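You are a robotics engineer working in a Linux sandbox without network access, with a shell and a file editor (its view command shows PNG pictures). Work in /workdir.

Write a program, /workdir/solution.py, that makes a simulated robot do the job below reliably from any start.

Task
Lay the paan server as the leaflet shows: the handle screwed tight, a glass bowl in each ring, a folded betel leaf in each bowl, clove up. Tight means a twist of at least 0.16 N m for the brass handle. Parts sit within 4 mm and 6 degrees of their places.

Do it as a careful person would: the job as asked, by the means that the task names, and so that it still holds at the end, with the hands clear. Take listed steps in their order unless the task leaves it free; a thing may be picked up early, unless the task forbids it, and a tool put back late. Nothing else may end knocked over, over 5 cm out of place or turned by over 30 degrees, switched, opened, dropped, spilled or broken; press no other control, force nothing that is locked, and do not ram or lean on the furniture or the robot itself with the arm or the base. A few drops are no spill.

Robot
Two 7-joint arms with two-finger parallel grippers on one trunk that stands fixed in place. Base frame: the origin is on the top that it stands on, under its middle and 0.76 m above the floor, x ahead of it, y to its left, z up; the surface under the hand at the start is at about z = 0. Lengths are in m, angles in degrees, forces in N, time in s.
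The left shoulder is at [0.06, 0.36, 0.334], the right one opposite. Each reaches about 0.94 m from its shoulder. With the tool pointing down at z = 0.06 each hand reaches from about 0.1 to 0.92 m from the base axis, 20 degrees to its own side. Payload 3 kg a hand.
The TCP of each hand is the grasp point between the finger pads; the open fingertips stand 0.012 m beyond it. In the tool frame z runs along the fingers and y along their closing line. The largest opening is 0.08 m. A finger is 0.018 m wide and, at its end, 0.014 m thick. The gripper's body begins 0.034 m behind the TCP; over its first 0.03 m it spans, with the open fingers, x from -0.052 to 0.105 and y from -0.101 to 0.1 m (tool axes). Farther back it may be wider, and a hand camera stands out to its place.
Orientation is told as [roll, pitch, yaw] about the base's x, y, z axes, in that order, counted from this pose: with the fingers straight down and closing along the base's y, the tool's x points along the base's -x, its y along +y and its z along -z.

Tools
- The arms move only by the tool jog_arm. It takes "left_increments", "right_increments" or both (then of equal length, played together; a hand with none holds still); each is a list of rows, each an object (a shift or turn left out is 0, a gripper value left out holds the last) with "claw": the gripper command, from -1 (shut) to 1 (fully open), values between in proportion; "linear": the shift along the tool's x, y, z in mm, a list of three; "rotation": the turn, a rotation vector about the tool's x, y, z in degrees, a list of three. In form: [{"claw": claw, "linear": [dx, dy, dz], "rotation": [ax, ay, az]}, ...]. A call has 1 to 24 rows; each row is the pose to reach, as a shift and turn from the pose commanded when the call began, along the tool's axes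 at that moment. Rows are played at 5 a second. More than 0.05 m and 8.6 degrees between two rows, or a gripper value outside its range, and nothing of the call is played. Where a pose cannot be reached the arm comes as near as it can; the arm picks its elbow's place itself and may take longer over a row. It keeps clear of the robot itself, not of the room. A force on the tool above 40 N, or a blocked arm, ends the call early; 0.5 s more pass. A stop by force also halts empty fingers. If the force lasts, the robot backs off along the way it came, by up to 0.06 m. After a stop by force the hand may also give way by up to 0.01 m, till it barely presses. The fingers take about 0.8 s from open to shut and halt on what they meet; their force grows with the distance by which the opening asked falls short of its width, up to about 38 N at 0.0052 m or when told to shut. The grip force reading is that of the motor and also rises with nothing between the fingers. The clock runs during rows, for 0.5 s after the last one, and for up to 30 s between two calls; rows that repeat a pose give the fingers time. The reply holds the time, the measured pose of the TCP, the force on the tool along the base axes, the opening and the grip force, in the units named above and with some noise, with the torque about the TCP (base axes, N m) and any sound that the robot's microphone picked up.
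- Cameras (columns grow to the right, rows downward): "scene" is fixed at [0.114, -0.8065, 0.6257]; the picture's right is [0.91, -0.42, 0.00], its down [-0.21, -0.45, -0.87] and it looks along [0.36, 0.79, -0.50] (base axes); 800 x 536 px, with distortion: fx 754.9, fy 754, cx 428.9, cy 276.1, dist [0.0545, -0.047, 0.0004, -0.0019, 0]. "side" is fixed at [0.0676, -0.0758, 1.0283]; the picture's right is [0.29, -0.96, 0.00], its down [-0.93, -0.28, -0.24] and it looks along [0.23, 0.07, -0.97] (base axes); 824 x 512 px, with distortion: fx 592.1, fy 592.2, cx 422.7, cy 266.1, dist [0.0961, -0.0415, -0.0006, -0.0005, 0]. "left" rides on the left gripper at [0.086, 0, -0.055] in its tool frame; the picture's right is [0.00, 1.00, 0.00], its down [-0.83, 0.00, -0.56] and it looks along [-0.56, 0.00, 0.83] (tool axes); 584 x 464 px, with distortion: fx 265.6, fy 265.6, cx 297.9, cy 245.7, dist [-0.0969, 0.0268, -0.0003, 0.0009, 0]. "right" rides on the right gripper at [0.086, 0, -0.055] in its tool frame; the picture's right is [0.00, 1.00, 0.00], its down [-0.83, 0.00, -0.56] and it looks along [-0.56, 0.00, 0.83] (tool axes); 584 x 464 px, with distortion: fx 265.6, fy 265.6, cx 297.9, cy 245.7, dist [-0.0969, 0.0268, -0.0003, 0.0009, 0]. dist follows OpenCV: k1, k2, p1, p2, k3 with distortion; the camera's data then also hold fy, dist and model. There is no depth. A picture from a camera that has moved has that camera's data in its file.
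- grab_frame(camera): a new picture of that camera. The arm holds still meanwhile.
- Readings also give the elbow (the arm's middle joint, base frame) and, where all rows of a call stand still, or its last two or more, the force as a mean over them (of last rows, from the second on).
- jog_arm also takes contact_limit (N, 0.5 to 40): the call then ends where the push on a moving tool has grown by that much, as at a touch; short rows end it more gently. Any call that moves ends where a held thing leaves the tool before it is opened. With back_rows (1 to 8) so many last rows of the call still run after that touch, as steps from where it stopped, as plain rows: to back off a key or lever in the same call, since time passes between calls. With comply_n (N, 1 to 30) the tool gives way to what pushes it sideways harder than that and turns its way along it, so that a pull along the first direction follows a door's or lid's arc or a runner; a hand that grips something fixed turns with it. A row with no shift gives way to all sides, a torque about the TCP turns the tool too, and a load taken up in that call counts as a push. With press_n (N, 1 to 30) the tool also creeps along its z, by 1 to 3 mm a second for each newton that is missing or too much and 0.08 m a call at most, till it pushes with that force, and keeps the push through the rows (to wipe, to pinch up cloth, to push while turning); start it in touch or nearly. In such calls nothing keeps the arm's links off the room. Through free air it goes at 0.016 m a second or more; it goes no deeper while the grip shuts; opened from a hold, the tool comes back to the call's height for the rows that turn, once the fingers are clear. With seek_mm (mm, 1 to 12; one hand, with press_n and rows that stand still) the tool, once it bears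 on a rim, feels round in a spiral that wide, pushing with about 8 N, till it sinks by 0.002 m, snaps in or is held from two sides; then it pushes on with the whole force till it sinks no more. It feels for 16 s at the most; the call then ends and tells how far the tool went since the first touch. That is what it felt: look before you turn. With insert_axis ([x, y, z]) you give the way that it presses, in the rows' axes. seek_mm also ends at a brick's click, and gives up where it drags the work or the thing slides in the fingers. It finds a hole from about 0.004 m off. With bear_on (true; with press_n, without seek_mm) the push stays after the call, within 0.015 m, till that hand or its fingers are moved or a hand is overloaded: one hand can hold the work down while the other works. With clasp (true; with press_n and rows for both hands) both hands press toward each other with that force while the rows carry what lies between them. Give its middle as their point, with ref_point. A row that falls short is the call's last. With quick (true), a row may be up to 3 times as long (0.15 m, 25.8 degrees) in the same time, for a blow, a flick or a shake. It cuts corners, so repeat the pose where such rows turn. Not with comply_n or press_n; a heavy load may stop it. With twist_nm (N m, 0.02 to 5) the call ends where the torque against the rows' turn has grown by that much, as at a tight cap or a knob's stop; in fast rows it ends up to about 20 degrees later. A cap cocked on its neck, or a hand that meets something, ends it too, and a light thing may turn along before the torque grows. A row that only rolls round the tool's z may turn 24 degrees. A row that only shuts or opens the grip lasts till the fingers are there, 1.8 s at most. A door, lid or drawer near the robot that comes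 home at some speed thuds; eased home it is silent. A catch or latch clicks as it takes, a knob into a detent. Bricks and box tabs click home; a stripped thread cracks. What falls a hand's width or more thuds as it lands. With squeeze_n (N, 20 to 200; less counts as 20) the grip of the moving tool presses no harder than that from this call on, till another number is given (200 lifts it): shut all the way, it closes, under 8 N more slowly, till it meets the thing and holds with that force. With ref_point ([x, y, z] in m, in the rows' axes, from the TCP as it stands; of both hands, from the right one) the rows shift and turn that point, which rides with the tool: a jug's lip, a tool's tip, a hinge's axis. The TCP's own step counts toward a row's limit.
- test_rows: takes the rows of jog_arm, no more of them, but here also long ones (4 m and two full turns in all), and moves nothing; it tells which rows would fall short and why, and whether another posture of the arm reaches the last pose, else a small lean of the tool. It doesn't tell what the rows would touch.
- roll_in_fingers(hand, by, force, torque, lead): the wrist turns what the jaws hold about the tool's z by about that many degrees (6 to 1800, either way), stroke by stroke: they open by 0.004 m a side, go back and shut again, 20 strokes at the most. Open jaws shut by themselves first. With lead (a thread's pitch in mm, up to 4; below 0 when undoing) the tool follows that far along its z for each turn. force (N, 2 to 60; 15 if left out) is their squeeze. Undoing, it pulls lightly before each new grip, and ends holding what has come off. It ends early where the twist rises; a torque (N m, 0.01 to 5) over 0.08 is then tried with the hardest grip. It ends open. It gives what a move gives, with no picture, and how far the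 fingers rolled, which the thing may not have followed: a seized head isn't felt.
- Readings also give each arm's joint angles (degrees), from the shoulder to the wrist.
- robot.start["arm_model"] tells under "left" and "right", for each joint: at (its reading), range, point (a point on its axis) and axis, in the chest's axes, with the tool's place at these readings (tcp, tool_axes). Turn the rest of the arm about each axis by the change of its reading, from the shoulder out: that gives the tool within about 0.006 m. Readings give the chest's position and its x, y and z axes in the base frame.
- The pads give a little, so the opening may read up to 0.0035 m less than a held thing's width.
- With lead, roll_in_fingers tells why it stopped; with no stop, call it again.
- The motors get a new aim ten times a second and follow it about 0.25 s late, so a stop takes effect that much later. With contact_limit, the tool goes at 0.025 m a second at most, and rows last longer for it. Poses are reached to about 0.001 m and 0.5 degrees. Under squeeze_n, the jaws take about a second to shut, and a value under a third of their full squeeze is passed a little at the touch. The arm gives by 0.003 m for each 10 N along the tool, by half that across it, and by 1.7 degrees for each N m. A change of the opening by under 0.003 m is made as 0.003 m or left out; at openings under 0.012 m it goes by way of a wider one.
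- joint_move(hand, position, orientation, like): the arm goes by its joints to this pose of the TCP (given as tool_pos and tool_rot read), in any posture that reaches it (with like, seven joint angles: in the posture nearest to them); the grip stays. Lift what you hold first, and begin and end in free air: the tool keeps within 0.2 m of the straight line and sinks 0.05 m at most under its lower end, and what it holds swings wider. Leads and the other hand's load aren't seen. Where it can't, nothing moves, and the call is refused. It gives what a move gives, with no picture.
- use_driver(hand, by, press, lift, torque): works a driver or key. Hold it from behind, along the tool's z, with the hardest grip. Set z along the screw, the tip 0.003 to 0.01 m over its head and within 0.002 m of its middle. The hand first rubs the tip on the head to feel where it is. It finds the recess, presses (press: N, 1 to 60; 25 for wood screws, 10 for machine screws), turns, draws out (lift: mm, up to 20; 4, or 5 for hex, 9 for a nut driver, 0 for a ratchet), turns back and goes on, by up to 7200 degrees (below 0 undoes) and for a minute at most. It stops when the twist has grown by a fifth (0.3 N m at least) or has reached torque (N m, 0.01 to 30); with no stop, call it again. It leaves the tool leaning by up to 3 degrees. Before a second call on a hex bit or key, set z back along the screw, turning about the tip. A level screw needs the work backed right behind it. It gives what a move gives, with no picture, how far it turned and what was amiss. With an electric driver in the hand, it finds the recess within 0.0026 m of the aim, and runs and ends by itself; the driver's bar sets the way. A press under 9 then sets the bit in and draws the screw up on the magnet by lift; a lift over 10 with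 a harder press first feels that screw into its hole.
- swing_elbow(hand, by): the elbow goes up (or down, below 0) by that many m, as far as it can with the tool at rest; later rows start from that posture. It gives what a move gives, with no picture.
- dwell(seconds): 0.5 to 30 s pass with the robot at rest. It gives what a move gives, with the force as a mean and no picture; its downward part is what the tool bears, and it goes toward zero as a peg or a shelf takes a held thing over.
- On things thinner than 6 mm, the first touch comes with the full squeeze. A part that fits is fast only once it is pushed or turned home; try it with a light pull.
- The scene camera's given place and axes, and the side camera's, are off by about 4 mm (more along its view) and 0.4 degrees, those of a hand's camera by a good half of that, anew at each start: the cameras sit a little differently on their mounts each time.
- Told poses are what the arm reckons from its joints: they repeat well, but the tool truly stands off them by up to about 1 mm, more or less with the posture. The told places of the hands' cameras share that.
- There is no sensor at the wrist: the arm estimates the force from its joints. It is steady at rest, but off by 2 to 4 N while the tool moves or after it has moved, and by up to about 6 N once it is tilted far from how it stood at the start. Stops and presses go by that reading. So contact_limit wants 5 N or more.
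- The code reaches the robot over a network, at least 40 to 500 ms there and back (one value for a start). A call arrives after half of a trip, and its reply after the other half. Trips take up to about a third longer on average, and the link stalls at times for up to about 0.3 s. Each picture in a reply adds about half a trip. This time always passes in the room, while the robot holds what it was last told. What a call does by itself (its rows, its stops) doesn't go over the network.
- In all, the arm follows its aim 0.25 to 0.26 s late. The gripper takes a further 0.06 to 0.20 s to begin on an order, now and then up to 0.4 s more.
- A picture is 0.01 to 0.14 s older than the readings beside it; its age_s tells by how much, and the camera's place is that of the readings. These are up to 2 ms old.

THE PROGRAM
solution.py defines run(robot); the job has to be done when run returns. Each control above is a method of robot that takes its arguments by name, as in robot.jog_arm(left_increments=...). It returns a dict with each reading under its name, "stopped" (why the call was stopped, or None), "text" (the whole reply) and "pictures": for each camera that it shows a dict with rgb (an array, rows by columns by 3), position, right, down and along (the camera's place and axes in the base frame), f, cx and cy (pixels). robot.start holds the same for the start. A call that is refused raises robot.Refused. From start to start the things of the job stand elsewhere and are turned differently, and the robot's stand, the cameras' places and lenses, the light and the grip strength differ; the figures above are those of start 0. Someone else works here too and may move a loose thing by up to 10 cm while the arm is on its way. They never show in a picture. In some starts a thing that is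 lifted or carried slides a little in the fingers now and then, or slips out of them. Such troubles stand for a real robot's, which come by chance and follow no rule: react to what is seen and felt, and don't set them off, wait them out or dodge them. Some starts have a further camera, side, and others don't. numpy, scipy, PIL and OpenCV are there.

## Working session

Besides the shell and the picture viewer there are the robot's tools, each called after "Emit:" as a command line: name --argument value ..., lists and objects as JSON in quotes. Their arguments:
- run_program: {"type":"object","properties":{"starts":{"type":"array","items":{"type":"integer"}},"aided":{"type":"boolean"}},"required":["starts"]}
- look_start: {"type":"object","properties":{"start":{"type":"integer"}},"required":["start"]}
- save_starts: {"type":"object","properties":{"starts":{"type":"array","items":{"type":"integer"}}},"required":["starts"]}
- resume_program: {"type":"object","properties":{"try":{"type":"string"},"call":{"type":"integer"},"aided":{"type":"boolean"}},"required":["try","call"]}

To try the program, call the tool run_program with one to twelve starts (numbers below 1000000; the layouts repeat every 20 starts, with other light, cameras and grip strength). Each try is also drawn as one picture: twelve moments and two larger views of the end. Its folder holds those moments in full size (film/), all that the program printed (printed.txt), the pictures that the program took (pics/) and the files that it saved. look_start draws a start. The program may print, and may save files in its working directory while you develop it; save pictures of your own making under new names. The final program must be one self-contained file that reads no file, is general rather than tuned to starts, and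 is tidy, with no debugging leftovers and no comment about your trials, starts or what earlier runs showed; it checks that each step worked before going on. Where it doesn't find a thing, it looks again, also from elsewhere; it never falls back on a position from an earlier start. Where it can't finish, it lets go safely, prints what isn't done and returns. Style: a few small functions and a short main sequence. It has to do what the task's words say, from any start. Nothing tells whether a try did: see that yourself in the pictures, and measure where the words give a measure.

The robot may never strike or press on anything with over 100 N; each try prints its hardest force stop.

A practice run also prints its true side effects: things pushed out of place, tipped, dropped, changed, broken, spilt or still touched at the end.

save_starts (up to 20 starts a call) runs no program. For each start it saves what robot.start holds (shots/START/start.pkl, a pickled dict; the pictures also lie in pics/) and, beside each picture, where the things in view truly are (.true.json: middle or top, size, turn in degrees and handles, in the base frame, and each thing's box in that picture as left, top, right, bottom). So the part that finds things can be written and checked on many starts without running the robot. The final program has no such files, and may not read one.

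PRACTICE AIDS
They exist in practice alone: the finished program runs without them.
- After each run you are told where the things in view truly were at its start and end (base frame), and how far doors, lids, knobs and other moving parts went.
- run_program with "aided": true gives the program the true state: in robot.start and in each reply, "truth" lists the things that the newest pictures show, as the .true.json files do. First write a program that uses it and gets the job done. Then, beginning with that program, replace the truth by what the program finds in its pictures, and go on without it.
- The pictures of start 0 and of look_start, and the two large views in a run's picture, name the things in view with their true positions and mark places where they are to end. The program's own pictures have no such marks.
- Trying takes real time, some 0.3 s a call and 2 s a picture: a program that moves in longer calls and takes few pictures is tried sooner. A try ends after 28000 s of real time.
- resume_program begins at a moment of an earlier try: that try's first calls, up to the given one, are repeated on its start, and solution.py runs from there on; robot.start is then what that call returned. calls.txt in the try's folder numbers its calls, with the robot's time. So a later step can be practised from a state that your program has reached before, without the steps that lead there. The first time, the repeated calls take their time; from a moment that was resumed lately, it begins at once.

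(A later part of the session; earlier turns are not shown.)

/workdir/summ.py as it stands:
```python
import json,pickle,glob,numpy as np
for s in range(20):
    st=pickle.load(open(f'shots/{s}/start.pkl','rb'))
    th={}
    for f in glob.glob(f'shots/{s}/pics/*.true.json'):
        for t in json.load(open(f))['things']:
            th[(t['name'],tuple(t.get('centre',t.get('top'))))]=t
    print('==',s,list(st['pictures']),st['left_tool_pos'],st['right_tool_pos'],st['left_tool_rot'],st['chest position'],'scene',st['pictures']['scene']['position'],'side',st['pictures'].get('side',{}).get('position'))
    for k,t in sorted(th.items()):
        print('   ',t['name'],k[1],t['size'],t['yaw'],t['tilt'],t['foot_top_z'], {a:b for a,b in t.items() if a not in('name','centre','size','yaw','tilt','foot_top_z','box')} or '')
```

```bash
cd /workdir; sed -i "s/t\['size'\],t\['yaw'\],t\['tilt'\],t\['foot_top_z'\]/t.get('size'),t.get('yaw'),t.get('tilt'),t.get('foot_top_z')/" summ.py; python3 summ.py > summ.txt; grep -E "==|server|handle|bowl|betel|leaflet" summ.txt | sed 's/\[0.042, 0.044, 0.025\]//; s/\[0.096, 0.095, 0.054\]//;s/\[0.0, 0.0, 0.0\]//'
```

```text
== 0 ['scene', 'right', 'left', 'side'] [0.5543, 0.0757, 0.3497] [0.5243, -0.42, 0.2482]  [-0.0001, -0.0001, 0.3339] scene [ 0.114  -0.8065  0.6257] side [ 0.0676 -0.0758  1.0283]
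    brass handle (0.47, -0.188, 0.071) [0.028, 0.028, 0.125] -90.0 0 [0.008, 0.133] 
    folded betel leaf (0.273, -0.147, 0.02)  110.0 0 [0.008, 0.033] 
    folded betel leaf (0.344, -0.209, 0.02)  120.0 0 [0.008, 0.033] 
    folded betel leaf (0.456, -0.121, 0.015)  156.0 27 [-0.01, 0.039] 
    glass serving bowl (0.237, 0.2, 0.035)  -90.0 0 [0.008, 0.062] 
    glass serving bowl (0.355, 0.2, 0.035)  -50.0 0 [0.008, 0.062] 
    glass serving bowl (0.473, 0.2, 0.035)  -10.0 0 [0.008, 0.062] 
    leaflet (0.649, -0.016, 0.133) [0.42, 0.193, 0.265] -88.0 0 [0.0, 0.265] 
    paan server (0.305, 0.005, 0.016) [0.224, 0.224, 0.032] -90.0 0 [0.0, 0.032] 
== 1 ['scene', 'right', 'left', 'side'] [0.5428, 0.0129, 0.2482] [0.3576, -0.3957, 0.342]  [-0.0001, 0.0001, 0.334] scene [-0.1819  0.3244  0.8202] side [ 0.0914 -0.1757  1.0128]
    brass handle (0.42, -0.188, 0.071) [0.028, 0.028, 0.125] -90.0 0 [0.008, 0.133] 
    folded betel leaf (0.13, -0.153, 0.015)  174.0 21 [-0.004, 0.035] 
    folded betel leaf (0.269, -0.183, 0.02)  -18.0 0 [0.008, 0.033] 
    folded betel leaf (0.344, -0.192, 0.02)  29.0 0 [0.008, 0.033] 
    glass bowl (0.623, 0.257, 0.027)  -6.0 0 [0.0, 0.054] 
    glass serving bowl (0.187, 0.2, 0.035)  -90.0 0 [0.008, 0.062] 
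    glass serving bowl (0.305, 0.2, 0.035)  -50.0 0 [0.008, 0.062] 
    glass serving bowl (0.423, 0.2, 0.035)  -10.0 0 [0.008, 0.062] 
    leaflet (0.593, -0.03, 0.133) [0.42, 0.193, 0.265] -90.0 0 [0.0, 0.265] 
    paan server (0.255, 0.005, 0.016) [0.224, 0.224, 0.032] -90.0 0 [0.0, 0.032] 
    rolled betel leaf piece (0.618, 0.276, 0.011) None None None None {'corners': [[0.635, 0.278, 0.013], [0.629, 0.287, 0.017], [0.604, 0.27, 0.009], [0.607, 0.265, 0.01]], 'top_z': 0.02, 'own_corners': [[0.605, 0.269, 0.007], [0.604, 0.27, 0.009], [0.629, 0.287, 0.017], [0.631, 0.284, 0.013]], 'lies_open': 0.37}
== 2 ['scene', 'right', 'left', 'side'] [0.5375, -0.0183, 0.3055] [0.4387, -0.5085, 0.331]  [-0.0, -0.0002, 0.334] scene [ 0.825  -0.6261  0.6607] side [-0.1891 -0.1714  1.3745]
    brass handle (0.42, -0.188, 0.071) [0.028, 0.028, 0.125] -90.0 0 [0.008, 0.133] 
    folded betel leaf (0.179, -0.161, 0.02)  101.0 0 [0.008, 0.033] 
    folded betel leaf (0.335, -0.215, 0.02)  84.0 0 [0.008, 0.033] 
    folded betel leaf (0.359, -0.153, 0.02)  -4.0 0 [0.008, 0.033] 
    glass serving bowl (0.187, 0.2, 0.035)  -90.0 0 [0.008, 0.062] 
    glass serving bowl (0.305, 0.2, 0.035)  -50.0 0 [0.008, 0.062] 
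    glass serving bowl (0.423, 0.2, 0.035)  -10.0 0 [0.008, 0.062] 
    leaflet (0.595, -0.021, 0.133) [0.42, 0.193, 0.265] -91.0 0 [0.0, 0.265] 
    paan server (0.255, 0.005, 0.016) [0.224, 0.224, 0.032] -90.0 0 [0.0, 0.032] 
== 3 ['scene', 'right', 'left', 'side'] [0.527, 0.1821, 0.3155] [0.543, -0.2268, 0.3283]  [-0.0, 0.0, 0.3339] scene [0.0979 0.6747 0.8147] side [-0.0769  0.0094  1.0055]
    brass handle (0.47, -0.088, 0.071) [0.028, 0.028, 0.125] -90.0 0 [0.008, 0.133] 
    folded betel leaf (0.214, -0.122, 0.02)  50.0 0 [0.008, 0.033] 
    folded betel leaf (0.322, -0.044, 0.02)  79.0 0 [0.008, 0.033] 
    folded betel leaf (0.507, -0.023, 0.016)  -8.0 32 [-0.009, 0.041] 
    folded betel leaf piece (0.635, 0.347, 0.011) None None None None {'corners': [[0.649, 0.362, 0.014], [0.64, 0.369, 0.011], [0.621, 0.339, 0.01], [0.635, 0.326, 0.009]], 'top_z': 0.018, 'own_corners': [[0.633, 0.332, 0.011], [0.632, 0.333, 0.014], [0.643, 0.362, 0.017], [0.646, 0.363, 0.016]], 'lies_open': 0.52}
    glass bowl (0.64, 0.348, 0.027)  20.0 0 [0.0, 0.054] 
    glass serving bowl (0.237, 0.3, 0.035)  -90.0 0 [0.008, 0.062] 
    glass serving bowl (0.355, 0.3, 0.035)  -50.0 0 [0.008, 0.062] 
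    glass serving bowl (0.473, 0.3, 0.035)  -10.0 0 [0.008, 0.062] 
    leaflet (0.648, 0.041, 0.133) [0.42, 0.193, 0.265] -92.0 0 [0.0, 0.265] 
    paan server (0.305, 0.105, 0.016) [0.224, 0.224, 0.032] -90.0 0 [0.0, 0.032] 
== 4 ['scene', 'right', 'left', 'side'] [0.5552, 0.0669, 0.3273] [0.496, -0.287, 0.2774] [0.0, 0.0, -0.1] [-0.0001, -0.0001, 0.3341] scene [0.6453 0.5126 0.7542] side [ 0.0483 -0.2128  0.9943]
    brass handle (0.417, -0.132, 0.071) [0.028, 0.028, 0.125] -89.0 0 [0.008, 0.133] 
    folded betel leaf (0.161, -0.114, 0.02)  122.0 0 [0.008, 0.033] 
    folded betel leaf (0.254, -0.109, 0.02)  -151.0 0 [0.008, 0.033] 
    folded betel leaf (0.357, -0.151, 0.02)  -176.0 0 [0.008, 0.033] 
    glass serving bowl (0.187, 0.25, 0.035)  -90.0 0 [0.008, 0.062] 
    glass serving bowl (0.305, 0.25, 0.035)  -50.0 0 [0.008, 0.062] 
    glass serving bowl (0.423, 0.25, 0.035)  -10.0 0 [0.008, 0.062] 
    leaflet (0.6, 0.012, 0.133) [0.42, 0.193, 0.265] -90.0 0 [0.0, 0.265] 
    paan server (0.255, 0.055, 0.016) [0.224, 0.224, 0.032] -90.0 0 [0.0, 0.032] 
== 5 ['scene', 'right', 'left', 'side'] [0.5478, 0.2949, 0.3095] [0.5041, -0.1569, 0.3192]  [0.0, 0.0002, 0.334] scene [0.0886 0.6342 0.8258] side [0.1281 0.0599 1.0064]
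    brass handle (0.47, -0.038, 0.071) [0.028, 0.028, 0.125] -90.0 0 [0.008, 0.133] 
    folded betel leaf (0.268, -0.064, 0.02)  -45.0 0 [0.008, 0.033] 
    folded betel leaf (0.393, -0.052, 0.02)  150.0 0 [0.008, 0.033] 
    folded betel leaf (0.465, 0.027, 0.017)  -108.0 22 [-0.002, 0.036] 
    folded betel leaf piece (0.683, 0.412, 0.011) None None None None {'corners': [[0.701, 0.422, 0.014], [0.695, 0.431, 0.011], [0.667, 0.41, 0.01], [0.676, 0.392, 0.009]], 'top_z': 0.018, 'own_corners': [[0.676, 0.399, 0.011], [0.676, 0.4, 0.014], [0.696, 0.424, 0.017], [0.699, 0.424, 0.016]], 'lies_open': 0.51}
    glass bowl (0.688, 0.412, 0.027)  0.0 0 [0.0, 0.054] 
    glass serving bowl (0.237, 0.35, 0.035)  -90.0 0 [0.008, 0.062] 
    glass serving bowl (0.355, 0.35, 0.035)  -50.0 0 [0.008, 0.062] 
    glass serving bowl (0.473, 0.35, 0.035)  -10.0 0 [0.008, 0.062] 
    leaflet (0.645, 0.136, 0.133) [0.42, 0.193, 0.265] -89.0 0 [0.0, 0.265] 
    paan server (0.305, 0.155, 0.016) [0.224, 0.224, 0.032] -90.0 0 [0.0, 0.032] 
== 6 ['scene', 'right', 'left', 'side'] [0.4812, -0.0603, 0.2639] [0.4912, -0.4579, 0.287] [0.0, 0.0, -0.1] [-0.0, -0.0001, 0.3341] scene [0.4559 0.5373 0.8124] side [-0.08   -0.0472  1.0696]
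    brass handle (0.42, -0.188, 0.071) [0.028, 0.028, 0.125] -90.0 0 [0.008, 0.133] 
    folded betel leaf (0.152, -0.255, 0.015)  -40.0 32 [-0.012, 0.041] 
    folded betel leaf (0.27, -0.198, 0.02)  86.0 0 [0.008, 0.033] 
    folded betel leaf (0.351, -0.215, 0.02)  -28.0 0 [0.008, 0.033] 
    glass serving bowl (0.187, 0.2, 0.035)  -90.0 0 [0.008, 0.062] 
    glass serving bowl (0.305, 0.2, 0.035)  -50.0 0 [0.008, 0.062] 
    glass serving bowl (0.423, 0.2, 0.035)  -10.0 0 [0.008, 0.062] 
    leaflet (0.593, -0.03, 0.133) [0.42, 0.193, 0.265] -90.0 0 [0.0, 0.265] 
    paan server (0.295, 0.004, 0.016) [0.224, 0.224, 0.032] -89.0 0 [0.0, 0.032] 
== 7 ['scene', 'right', 'left', 'side'] [0.5494, 0.1105, 0.306] [0.5294, -0.3597, 0.323]  [0.0002, -0.0001, 0.3341] scene [ 0.7909 -0.1808  0.9   ] side [ 0.0925 -0.2413  1.0391]
    brass handle (0.47, -0.138, 0.071) [0.028, 0.028, 0.125] -90.0 0 [0.008, 0.133] 
    folded betel leaf (0.242, -0.148, 0.02)  -65.0 0 [0.008, 0.033] 
    folded betel leaf (0.319, -0.133, 0.02)  -18.0 0 [0.008, 0.033] 
    folded betel leaf (0.459, -0.077, 0.018)  -38.0 22 [-0.005, 0.041] 
    glass serving bowl (0.199, 0.244, 0.035)  -87.0 0 [0.008, 0.062] 
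    glass serving bowl (0.317, 0.25, 0.035)  -47.0 0 [0.008, 0.062] 
    glass serving bowl (0.434, 0.256, 0.035)  -7.0 0 [0.008, 0.062] 
    leaflet (0.638, -0.016, 0.133) [0.42, 0.193, 0.265] -91.0 0 [0.0, 0.265] 
    paan server (0.305, 0.055, 0.016) [0.224, 0.224, 0.032] -90.0 0 [0.0, 0.032] 
== 8 ['scene', 'right', 'left', 'side'] [0.4826, -0.0499, 0.2571] [0.4268, -0.4897, 0.3135]  [-0.0001, -0.0001, 0.3341] scene [ 0.0974 -0.6814  0.8236] side [0.1727 0.6592 0.4838]
    brass handle (0.47, -0.238, 0.071) [0.028, 0.028, 0.125] -90.0 0 [0.008, 0.133] 
    folded betel leaf (0.25, -0.269, 0.02)  -75.0 0 [0.008, 0.033] 
    folded betel leaf (0.269, -0.201, 0.02)  153.0 0 [0.008, 0.033] 
    folded betel leaf (0.403, -0.269, 0.02)  -7.0 0 [0.008, 0.033] 
    glass serving bowl (0.237, 0.15, 0.035)  -90.0 0 [0.008, 0.062] 
    glass serving bowl (0.355, 0.149, 0.035)  -50.0 0 [0.008, 0.062] 
    glass serving bowl (0.473, 0.148, 0.035)  -10.0 0 [0.008, 0.062] 
    leaflet (0.643, -0.08, 0.133) [0.42, 0.193, 0.265] -90.0 0 [0.0, 0.265] 
    paan server (0.305, -0.045, 0.016) [0.224, 0.224, 0.032] -90.0 0 [0.0, 0.032] 
== 9 ['scene', 'right', 'left', 'side'] [0.6132, 0.1726, 0.2854] [0.4747, -0.2793, 0.2583] [0.0, 0.0, 0.1] [0.0, -0.0001, 0.334] scene [ 0.0881 -0.6344  0.6152] side [0.042  0.0014 0.9545]
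    brass handle (0.47, -0.138, 0.071) [0.028, 0.028, 0.125] -90.0 0 [0.008, 0.133] 
    folded betel leaf (0.242, -0.148, 0.02)  -65.0 0 [0.008, 0.033] 
    folded betel leaf (0.319, -0.133, 0.02)  -18.0 0 [0.008, 0.033] 
    folded betel leaf (0.411, -0.147, 0.02)  147.0 0 [0.008, 0.033] 
    folded betel leaf piece (0.689, 0.301, 0.011) None None None None {'corners': [[0.707, 0.309, 0.014], [0.702, 0.319, 0.011], [0.672, 0.301, 0.01], [0.679, 0.283, 0.009]], 'top_z': 0.018, 'own_corners': [[0.68, 0.289, 0.011], [0.679, 0.29, 0.014], [0.702, 0.312, 0.017], [0.705, 0.311, 0.016]], 'lies_open': 0.52}
    glass bowl (0.693, 0.301, 0.027)  -6.0 0 [0.0, 0.054] 
    glass serving bowl (0.237, 0.25, 0.035)  -90.0 0 [0.008, 0.062] 
    glass serving bowl (0.355, 0.25, 0.035)  -50.0 0 [0.008, 0.062] 
    glass serving bowl (0.473, 0.25, 0.035)  -10.0 0 [0.008, 0.062] 
    leaflet (0.643, 0.02, 0.133) [0.42, 0.193, 0.265] -90.0 0 [0.0, 0.265] 
    paan server (0.305, 0.055, 0.016) [0.224, 0.224, 0.032] -90.0 0 [0.0, 0.032] 
== 10 ['scene', 'right', 'left', 'side'] [0.5683, 0.3579, 0.2482] [0.6207, -0.0947, 0.3141]  [-0.0001, 0.0, 0.3338] scene [-0.0492 -0.2331  0.9127] side [0.613  0.1264 1.0105]
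    brass handle (0.472, -0.035, 0.071) [0.028, 0.028, 0.125] -91.0 0 [0.008, 0.133] 
    dark betel leaf piece (0.667, 0.403, 0.006) None None None None {'corners': [[0.683, 0.393, 0.009], [0.68, 0.417, 0.007], [0.646, 0.408, 0.006], [0.657, 0.386, 0.006]], 'top_z': 0.009, 'own_corners': [[0.657, 0.386, 0.006], [0.646, 0.397, 0.006], [0.671, 0.42, 0.006], [0.685, 0.399, 0.007]], 'lies_open': 1.0}
    folded betel leaf (0.182, -0.004, 0.015)  -132.0 34 [-0.012, 0.042] 
    folded betel leaf (0.199, -0.08, 0.02)  -104.0 0 [0.008, 0.033] 
    folded betel leaf (0.309, -0.015, 0.02)  87.0 0 [0.008, 0.033] 
    folded betel leaf piece (0.659, 0.403, 0.011) None None None None {'corners': [[0.678, 0.412, 0.014], [0.671, 0.421, 0.011], [0.643, 0.401, 0.01], [0.652, 0.383, 0.009]], 'top_z': 0.018, 'own_corners': [[0.652, 0.39, 0.011], [0.651, 0.391, 0.014], [0.672, 0.414, 0.017], [0.675, 0.414, 0.016]], 'lies_open': 0.53}
    glass bowl (0.664, 0.402, 0.027)  -1.0 0 [0.0, 0.054] 
    glass serving bowl (0.237, 0.35, 0.035)  -90.0 0 [0.008, 0.062] 
    glass serving bowl (0.355, 0.35, 0.035)  -50.0 0 [0.008, 0.062] 
    glass serving bowl (0.473, 0.35, 0.035)  -10.0 0 [0.008, 0.062] 
    paan server (0.305, 0.155, 0.016) [0.224, 0.224, 0.032] -90.0 0 [0.0, 0.032] 
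    pale betel leaf piece (0.672, 0.391, 0.005) None None None None {'corners': [[0.679, 0.396, 0.006], [0.676, 0.398, 0.005], [0.665, 0.389, 0.005], [0.666, 0.386, 0.005]], 'top_z': 0.006, 'own_corners': [[0.666, 0.386, 0.005], [0.665, 0.389, 0.005], [0.676, 0.398, 0.005], [0.679, 0.396, 0.006]], 'lies_open': 1.0}
    pointed betel leaf piece (0.673, 0.416, 0.009) None None None None {'corners': [[0.693, 0.418, 0.017], [0.673, 0.428, 0.012], [0.648, 0.413, 0.006], [0.661, 0.397, 0.005]], 'top_z': 0.018, 'own_corners': [[0.661, 0.397, 0.005], [0.648, 0.413, 0.006], [0.692, 0.419, 0.018], [0.693, 0.418, 0.017]], 'lies_open': 1.0}
    rolled betel leaf piece (0.658, 0.421, 0.011) None None None None {'corners': [[0.675, 0.424, 0.013], [0.668, 0.433, 0.017], [0.644, 0.414, 0.009], [0.648, 0.409, 0.01]], 'top_z': 0.02, 'own_corners': [[0.646, 0.413, 0.007], [0.644, 0.414, 0.009], [0.668, 0.433, 0.017], [0.671, 0.43, 0.013]], 'lies_open': 0.37}
== 11 ['scene', 'right', 'left', 'side'] [0.542, 0.2424, 0.2449] [0.6148, -0.2323, 0.2869] [0.0, 0.1, -0.1] [0.0, -0.0002, 0.3339] scene [0.1101 0.8359 0.6642] side [-0.0194  0.0969  1.0312]
    brass handle (0.47, -0.038, 0.071) [0.028, 0.028, 0.125] -90.0 0 [0.008, 0.133] 
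    dark betel leaf piece (0.647, 0.4, 0.006) None None None None {'corners': [[0.664, 0.391, 0.009], [0.658, 0.415, 0.007], [0.626, 0.403, 0.006], [0.639, 0.381, 0.006]], 'top_z': 0.009, 'own_corners': [[0.639, 0.381, 0.006], [0.627, 0.392, 0.006], [0.649, 0.417, 0.006], [0.665, 0.398, 0.007]], 'lies_open': 1.0}
    folded betel leaf (0.258, -0.072, 0.02)  39.0 0 [0.008, 0.033] 
    folded betel leaf (0.321, -0.002, 0.02)  97.0 0 [0.008, 0.033] 
    folded betel leaf (0.37, -0.07, 0.02)  18.0 0 [0.008, 0.033] 
    folded betel leaf piece (0.639, 0.398, 0.011) None None None None {'corners': [[0.657, 0.409, 0.014], [0.65, 0.418, 0.011], [0.624, 0.395, 0.01], [0.633, 0.378, 0.009]], 'top_z': 0.018, 'own_corners': [[0.633, 0.385, 0.011], [0.632, 0.386, 0.014], [0.651, 0.411, 0.017], [0.654, 0.411, 0.016]], 'lies_open': 0.52}
    glass bowl (0.644, 0.399, 0.027)  4.0 0 [0.0, 0.054] 
    glass serving bowl (0.237, 0.35, 0.035)  -90.0 0 [0.008, 0.062] 
    glass serving bowl (0.355, 0.35, 0.035)  -50.0 0 [0.008, 0.062] 
    glass serving bowl (0.473, 0.35, 0.035)  -10.0 0 [0.008, 0.062] 
    leaflet (0.648, 0.115, 0.133) [0.42, 0.193, 0.265] -91.0 0 [0.0, 0.265] 
    paan server (0.305, 0.155, 0.016) [0.224, 0.224, 0.032] -90.0 0 [0.0, 0.032] 
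    pale betel leaf piece (0.652, 0.388, 0.005) None None None None {'corners': [[0.659, 0.393, 0.006], [0.656, 0.395, 0.005], [0.646, 0.385, 0.005], [0.647, 0.382, 0.005]], 'top_z': 0.006, 'own_corners': [[0.647, 0.382, 0.005], [0.646, 0.385, 0.005], [0.656, 0.395, 0.005], [0.659, 0.393, 0.006]], 'lies_open': 1.0}
    rolled betel leaf piece (0.636, 0.416, 0.011) None None None None {'corners': [[0.652, 0.422, 0.013], [0.645, 0.429, 0.016], [0.623, 0.408, 0.009], [0.627, 0.403, 0.011]], 'top_z': 0.02, 'own_corners': [[0.625, 0.407, 0.007], [0.623, 0.408, 0.009], [0.645, 0.429, 0.016], [0.648, 0.427, 0.013]], 'lies_open': 0.37}
== 12 ['scene', 'right', 'left', 'side'] [0.5563, 0.0613, 0.2936] [0.5405, -0.3112, 0.296]  [0.0001, -0.0002, 0.3339] scene [ 0.1239 -0.6879  0.7363] side [ 0.0647 -0.0799  1.0552]
    brass handle (0.47, -0.138, 0.071) [0.028, 0.028, 0.125] -90.0 0 [0.008, 0.133] 
    folded betel leaf (0.181, -0.143, 0.015)  -122.0 31 [-0.011, 0.041] 
    folded betel leaf (0.264, -0.117, 0.02)  109.0 0 [0.008, 0.033] 
    folded betel leaf (0.347, -0.141, 0.02)  -135.0 0 [0.008, 0.033] 
    glass serving bowl (0.237, 0.25, 0.035)  -90.0 0 [0.008, 0.062] 
    glass serving bowl (0.355, 0.25, 0.035)  -50.0 0 [0.008, 0.062] 
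    glass serving bowl (0.473, 0.25, 0.035)  -10.0 0 [0.008, 0.062] 
    leaflet (0.645, 0.037, 0.133) [0.42, 0.193, 0.265] -89.0 0 [0.0, 0.265] 
    paan server (0.32, 0.054, 0.016) [0.224, 0.224, 0.032] -89.0 0 [0.0, 0.032] 
== 13 ['scene', 'right', 'left', 'side'] [0.5875, 0.0837, 0.2434] [0.4382, -0.3799, 0.298]  [0.0001, -0.0, 0.3339] scene [0.2911 0.5837 0.7394] side [0.0806 0.0079 1.0166]
    brass handle (0.405, -0.185, 0.071) [0.028, 0.028, 0.125] -90.0 0 [0.008, 0.133] 
    folded betel leaf (0.14, -0.244, 0.018)  49.0 24 [-0.005, 0.042] 
    folded betel leaf (0.329, -0.189, 0.02)  29.0 0 [0.008, 0.033] 
    folded betel leaf (0.433, -0.048, 0.012)  155.0 0 [0.0, 0.025] 
    folded betel leaf piece (0.63, 0.262, 0.011) None None None None {'corners': [[0.648, 0.271, 0.014], [0.642, 0.281, 0.011], [0.614, 0.26, 0.01], [0.622, 0.243, 0.009]], 'top_z': 0.018, 'own_corners': [[0.623, 0.25, 0.011], [0.622, 0.251, 0.014], [0.643, 0.274, 0.017], [0.646, 0.273, 0.016]], 'lies_open': 0.52}
    glass bowl (0.635, 0.262, 0.027)  -1.0 0 [0.0, 0.054] 
    glass serving bowl (0.187, 0.2, 0.035)  -90.0 0 [0.008, 0.062] 
    glass serving bowl (0.305, 0.2, 0.035)  -50.0 0 [0.008, 0.062] 
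    glass serving bowl (0.423, 0.2, 0.035)  -10.0 0 [0.008, 0.062] 
    leaflet (0.603, -0.031, 0.133) [0.42, 0.193, 0.265] -90.0 0 [0.0, 0.265] 
    paan server (0.255, 0.005, 0.016) [0.224, 0.224, 0.032] -90.0 0 [0.0, 0.032] 
    pale betel leaf piece (0.645, 0.249, 0.005) None None None None {'corners': [[0.653, 0.252, 0.006], [0.651, 0.254, 0.005], [0.638, 0.249, 0.005], [0.638, 0.246, 0.005]], 'top_z': 0.006, 'own_corners': [[0.638, 0.246, 0.005], [0.638, 0.249, 0.005], [0.651, 0.254, 0.005], [0.653, 0.252, 0.006]], 'lies_open': 1.0}
== 14 ['scene', 'right', 'left', 'side'] [0.6023, -0.0387, 0.2792] [0.4545, -0.5167, 0.331] [0.0, 0.0, -0.1] [-0.0001, -0.0001, 0.334] scene [ 0.7031 -0.4666  0.9059] side [-0.192  -1.2477  0.4961]
    brass handle (0.41, -0.184, 0.071) [0.028, 0.028, 0.125] -88.0 0 [0.008, 0.133] 
    folded betel leaf (0.194, -0.222, 0.02)  -87.0 0 [0.008, 0.033] 
    folded betel leaf (0.263, -0.217, 0.02)  47.0 0 [0.008, 0.033] 
    folded betel leaf (0.334, -0.191, 0.02)  31.0 0 [0.008, 0.033] 
    glass serving bowl (0.157, 0.201, 0.035)  -5.0 0 [0.008, 0.062] 
    glass serving bowl (0.305, 0.2, 0.035)  -50.0 0 [0.008, 0.062] 
    glass serving bowl (0.423, 0.2, 0.035)  -10.0 0 [0.008, 0.062] 
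    leaflet (0.602, -0.027, 0.133) [0.42, 0.193, 0.265] -90.0 0 [0.0, 0.265] 
    paan server (0.255, 0.005, 0.016) [0.224, 0.224, 0.032] -90.0 0 [0.0, 0.032] 
== 15 ['scene', 'right', 'left', 'side'] [0.5925, 0.129, 0.3446] [0.4527, -0.3855, 0.299]  [-0.0, -0.0, 0.3341] scene [ 0.0226 -0.7249  0.6432] side [-0.1252  0.1431  1.2958]
    brass handle (0.475, -0.182, 0.071) [0.028, 0.028, 0.125] -88.0 0 [0.008, 0.133] 
    folded betel leaf (0.218, -0.174, 0.02)  69.0 0 [0.008, 0.033] 
    folded betel leaf (0.322, -0.156, 0.02)  -60.0 0 [0.008, 0.033] 
    folded betel leaf (0.49, -0.131, 0.02)  104.0 0 [0.008, 0.033] 
    glass bowl (0.699, 0.26, 0.027)  1.0 0 [0.0, 0.054] 
    glass serving bowl (0.237, 0.2, 0.035)  -90.0 0 [0.008, 0.062] 
    glass serving bowl (0.355, 0.2, 0.035)  -50.0 0 [0.008, 0.062] 
    glass serving bowl (0.473, 0.2, 0.035)  -10.0 0 [0.008, 0.062] 
    leaflet (0.653, -0.045, 0.133) [0.42, 0.193, 0.265] -91.0 0 [0.0, 0.265] 
    paan server (0.305, 0.005, 0.016) [0.224, 0.224, 0.032] -90.0 0 [0.0, 0.032] 
== 16 ['scene', 'right', 'left', 'side'] [0.4687, 0.3035, 0.2983] [0.4544, -0.1701, 0.3027] [0.1, -0.1, -0.3] [0.0001, -0.0, 0.334] scene [0.1121 0.719  0.7159] side [ 0.0593 -0.0481  0.9524]
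    bowl board (0.355, 0.35, 0.004) [0.105, 0.32, 0.008] -90.0 0 [0.0, 0.008] 
    brass handle (0.47, -0.038, 0.071) [0.028, 0.028, 0.125] -90.0 0 [0.008, 0.133] 
    folded betel leaf (0.246, -0.078, 0.02)  109.0 0 [0.008, 0.033] 
    folded betel leaf (0.319, -0.033, 0.02)  -18.0 0 [0.008, 0.033] 
    folded betel leaf (0.394, -0.042, 0.02)  29.0 0 [0.008, 0.033] 
    glass serving bowl (0.237, 0.35, 0.035)  -90.0 0 [0.008, 0.062] 
    glass serving bowl (0.355, 0.35, 0.035)  -50.0 0 [0.008, 0.062] 
    glass serving bowl (0.473, 0.35, 0.035)  -10.0 0 [0.008, 0.062] 
    leaflet (0.651, 0.107, 0.133) [0.42, 0.193, 0.265] -90.0 0 [0.0, 0.265] 
    paan server (0.316, 0.147, 0.016) [0.224, 0.224, 0.032] -89.0 0 [0.0, 0.032] 
== 17 ['scene', 'right', 'left', 'side'] [0.6228, -0.1052, 0.2585] [0.3179, -0.4275, 0.3301] [0.0, 0.0, -0.1] [-0.0001, -0.0001, 0.3339] scene [0.693  0.4044 0.6962] side [0.1141 0.0013 0.974 ]
    brass handle (0.47, -0.238, 0.071) [0.028, 0.028, 0.125] -90.0 0 [0.008, 0.133] 
    folded betel leaf (0.245, -0.28, 0.02)  56.0 0 [0.008, 0.033] 
    folded betel leaf (0.319, -0.233, 0.02)  -18.0 0 [0.008, 0.033] 
    folded betel leaf (0.419, -0.246, 0.02)  90.0 0 [0.008, 0.033] 
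    glass bowl (0.663, 0.19, 0.027)  -5.0 0 [0.0, 0.054] 
    glass serving bowl (0.237, 0.15, 0.035)  -90.0 0 [0.008, 0.062] 
    glass serving bowl (0.355, 0.15, 0.035)  -50.0 0 [0.008, 0.062] 
    glass serving bowl (0.473, 0.15, 0.035)  -10.0 0 [0.008, 0.062] 
    leaflet (0.651, -0.086, 0.133) [0.42, 0.193, 0.265] -90.0 0 [0.0, 0.265] 
    paan server (0.31, -0.046, 0.016) [0.224, 0.224, 0.032] -90.0 0 [0.0, 0.032] 
== 18 ['scene', 'right', 'left', 'side'] [0.537, 0.0597, 0.3285] [0.4381, -0.3851, 0.3097]  [0.0001, -0.0002, 0.3342] scene [0.2413 0.6688 0.6193] side [0.0189 0.0863 0.9904]
    brass handle (0.458, -0.183, 0.071) [0.028, 0.028, 0.125] -87.0 0 [0.008, 0.133] 
    folded betel leaf (0.2, -0.187, 0.02)  -109.0 0 [0.008, 0.033] 
    folded betel leaf (0.307, -0.185, 0.02)  -15.0 0 [0.008, 0.033] 
    folded betel leaf (0.398, -0.184, 0.02)  -154.0 0 [0.008, 0.033] 
    glass bowl (0.635, 0.254, 0.027)  -13.0 0 [0.0, 0.054] 
    glass serving bowl (0.237, 0.2, 0.035)  -90.0 0 [0.008, 0.062] 
    glass serving bowl (0.355, 0.2, 0.035)  -50.0 0 [0.008, 0.062] 
    glass serving bowl (0.473, 0.2, 0.035)  -10.0 0 [0.008, 0.062] 
    leaflet (0.641, -0.048, 0.133) [0.42, 0.193, 0.265] -90.0 0 [0.0, 0.265] 
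    paan server (0.305, 0.005, 0.016) [0.224, 0.224, 0.032] -90.0 0 [0.0, 0.032] 
== 19 ['scene', 'right', 'left', 'side'] [0.6079, 0.2808, 0.3356] [0.5634, -0.2569, 0.2752]  [-0.0002, -0.0001, 0.3339] scene [0.1138 0.7693 0.6663] side [ 0.1181 -0.1358  1.0269]
    brass handle (0.466, -0.08, 0.071) [0.028, 0.028, 0.125] -90.0 0 [0.008, 0.133] 
    folded betel leaf (0.207, -0.123, 0.02)  -171.0 0 [0.008, 0.033] 
    folded betel leaf (0.312, -0.053, 0.02)  -160.0 0 [0.008, 0.033] 
    folded betel leaf (0.405, -0.067, 0.02)  177.0 0 [0.008, 0.033] 
    glass bowl (0.684, 0.347, 0.027)  -3.0 0 [0.0, 0.054] 
    glass serving bowl (0.237, 0.3, 0.035)  -90.0 0 [0.008, 0.062] 
    glass serving bowl (0.355, 0.3, 0.035)  -50.0 0 [0.008, 0.062] 
    glass serving bowl (0.485, 0.264, 0.035)  92.0 0 [0.008, 0.062] 
    leaflet (0.643, 0.07, 0.133) [0.42, 0.193, 0.265] -90.0 0 [0.0, 0.265] 
    paan server (0.305, 0.105, 0.016) [0.224, 0.224, 0.032] -90.0 0 [0.0, 0.032] 
```

```bash
cd /workdir; mkdir -p v; cat > mont.py <<'E'
import sys,cv2,numpy as np
def mont(files,out,cols=2,w=None):
    ims=[cv2.imread(f) if isinstance(f,str) else f for f in files]
    if w: ims=[cv2.resize(i,(w,int(i.shape[0]*w/i.shape[1])),interpolation=cv2.INTER_AREA if w<i.shape[1] else cv2.INTER_CUBIC) for i in ims]
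    H=max(i.shape[0] for i in ims);W=max(i.shape[1] for i in ims)
    rows=(len(ims)+cols-1)//cols
    M=np.zeros((rows*H,cols*W,3),np.uint8)
    for k,i in enumerate(ims):
        M[k//cols*H:k//cols*H+i.shape[0],k%cols*W:k%cols*W+i.shape[1]]=i
        if isinstance(files[k],str):
            cv2.putText(M,files[k][-34:],(k%cols*W+3,k//cols*H+12),0,0.4,(0,255,255),1)
    cv2.imwrite(out,M)
if __name__=='__main__':
    mont(sys.argv[4:],sys.argv[1],int(sys.argv[2]),int(sys.argv[3]) or None)
E
python3 mont.py v/a.png 3 660 shots/{1,2,3,4,5,6,7,8,9}/pics/000_side.png
python3 mont.py v/b.png 3 660 shots/{10,11,12,13,14,15,16,17,19}/pics/000_side.png
python3 mont.py v/c.png 3 660 shots/{1,2,3,4,5,6,7,8,9}/pics/000_scene.png
python3 mont.py v/d.png 3 660 shots/{10,11,12,13,14,15,16,17,19}/pics/000_scene.png
```

```text
(no output)
```

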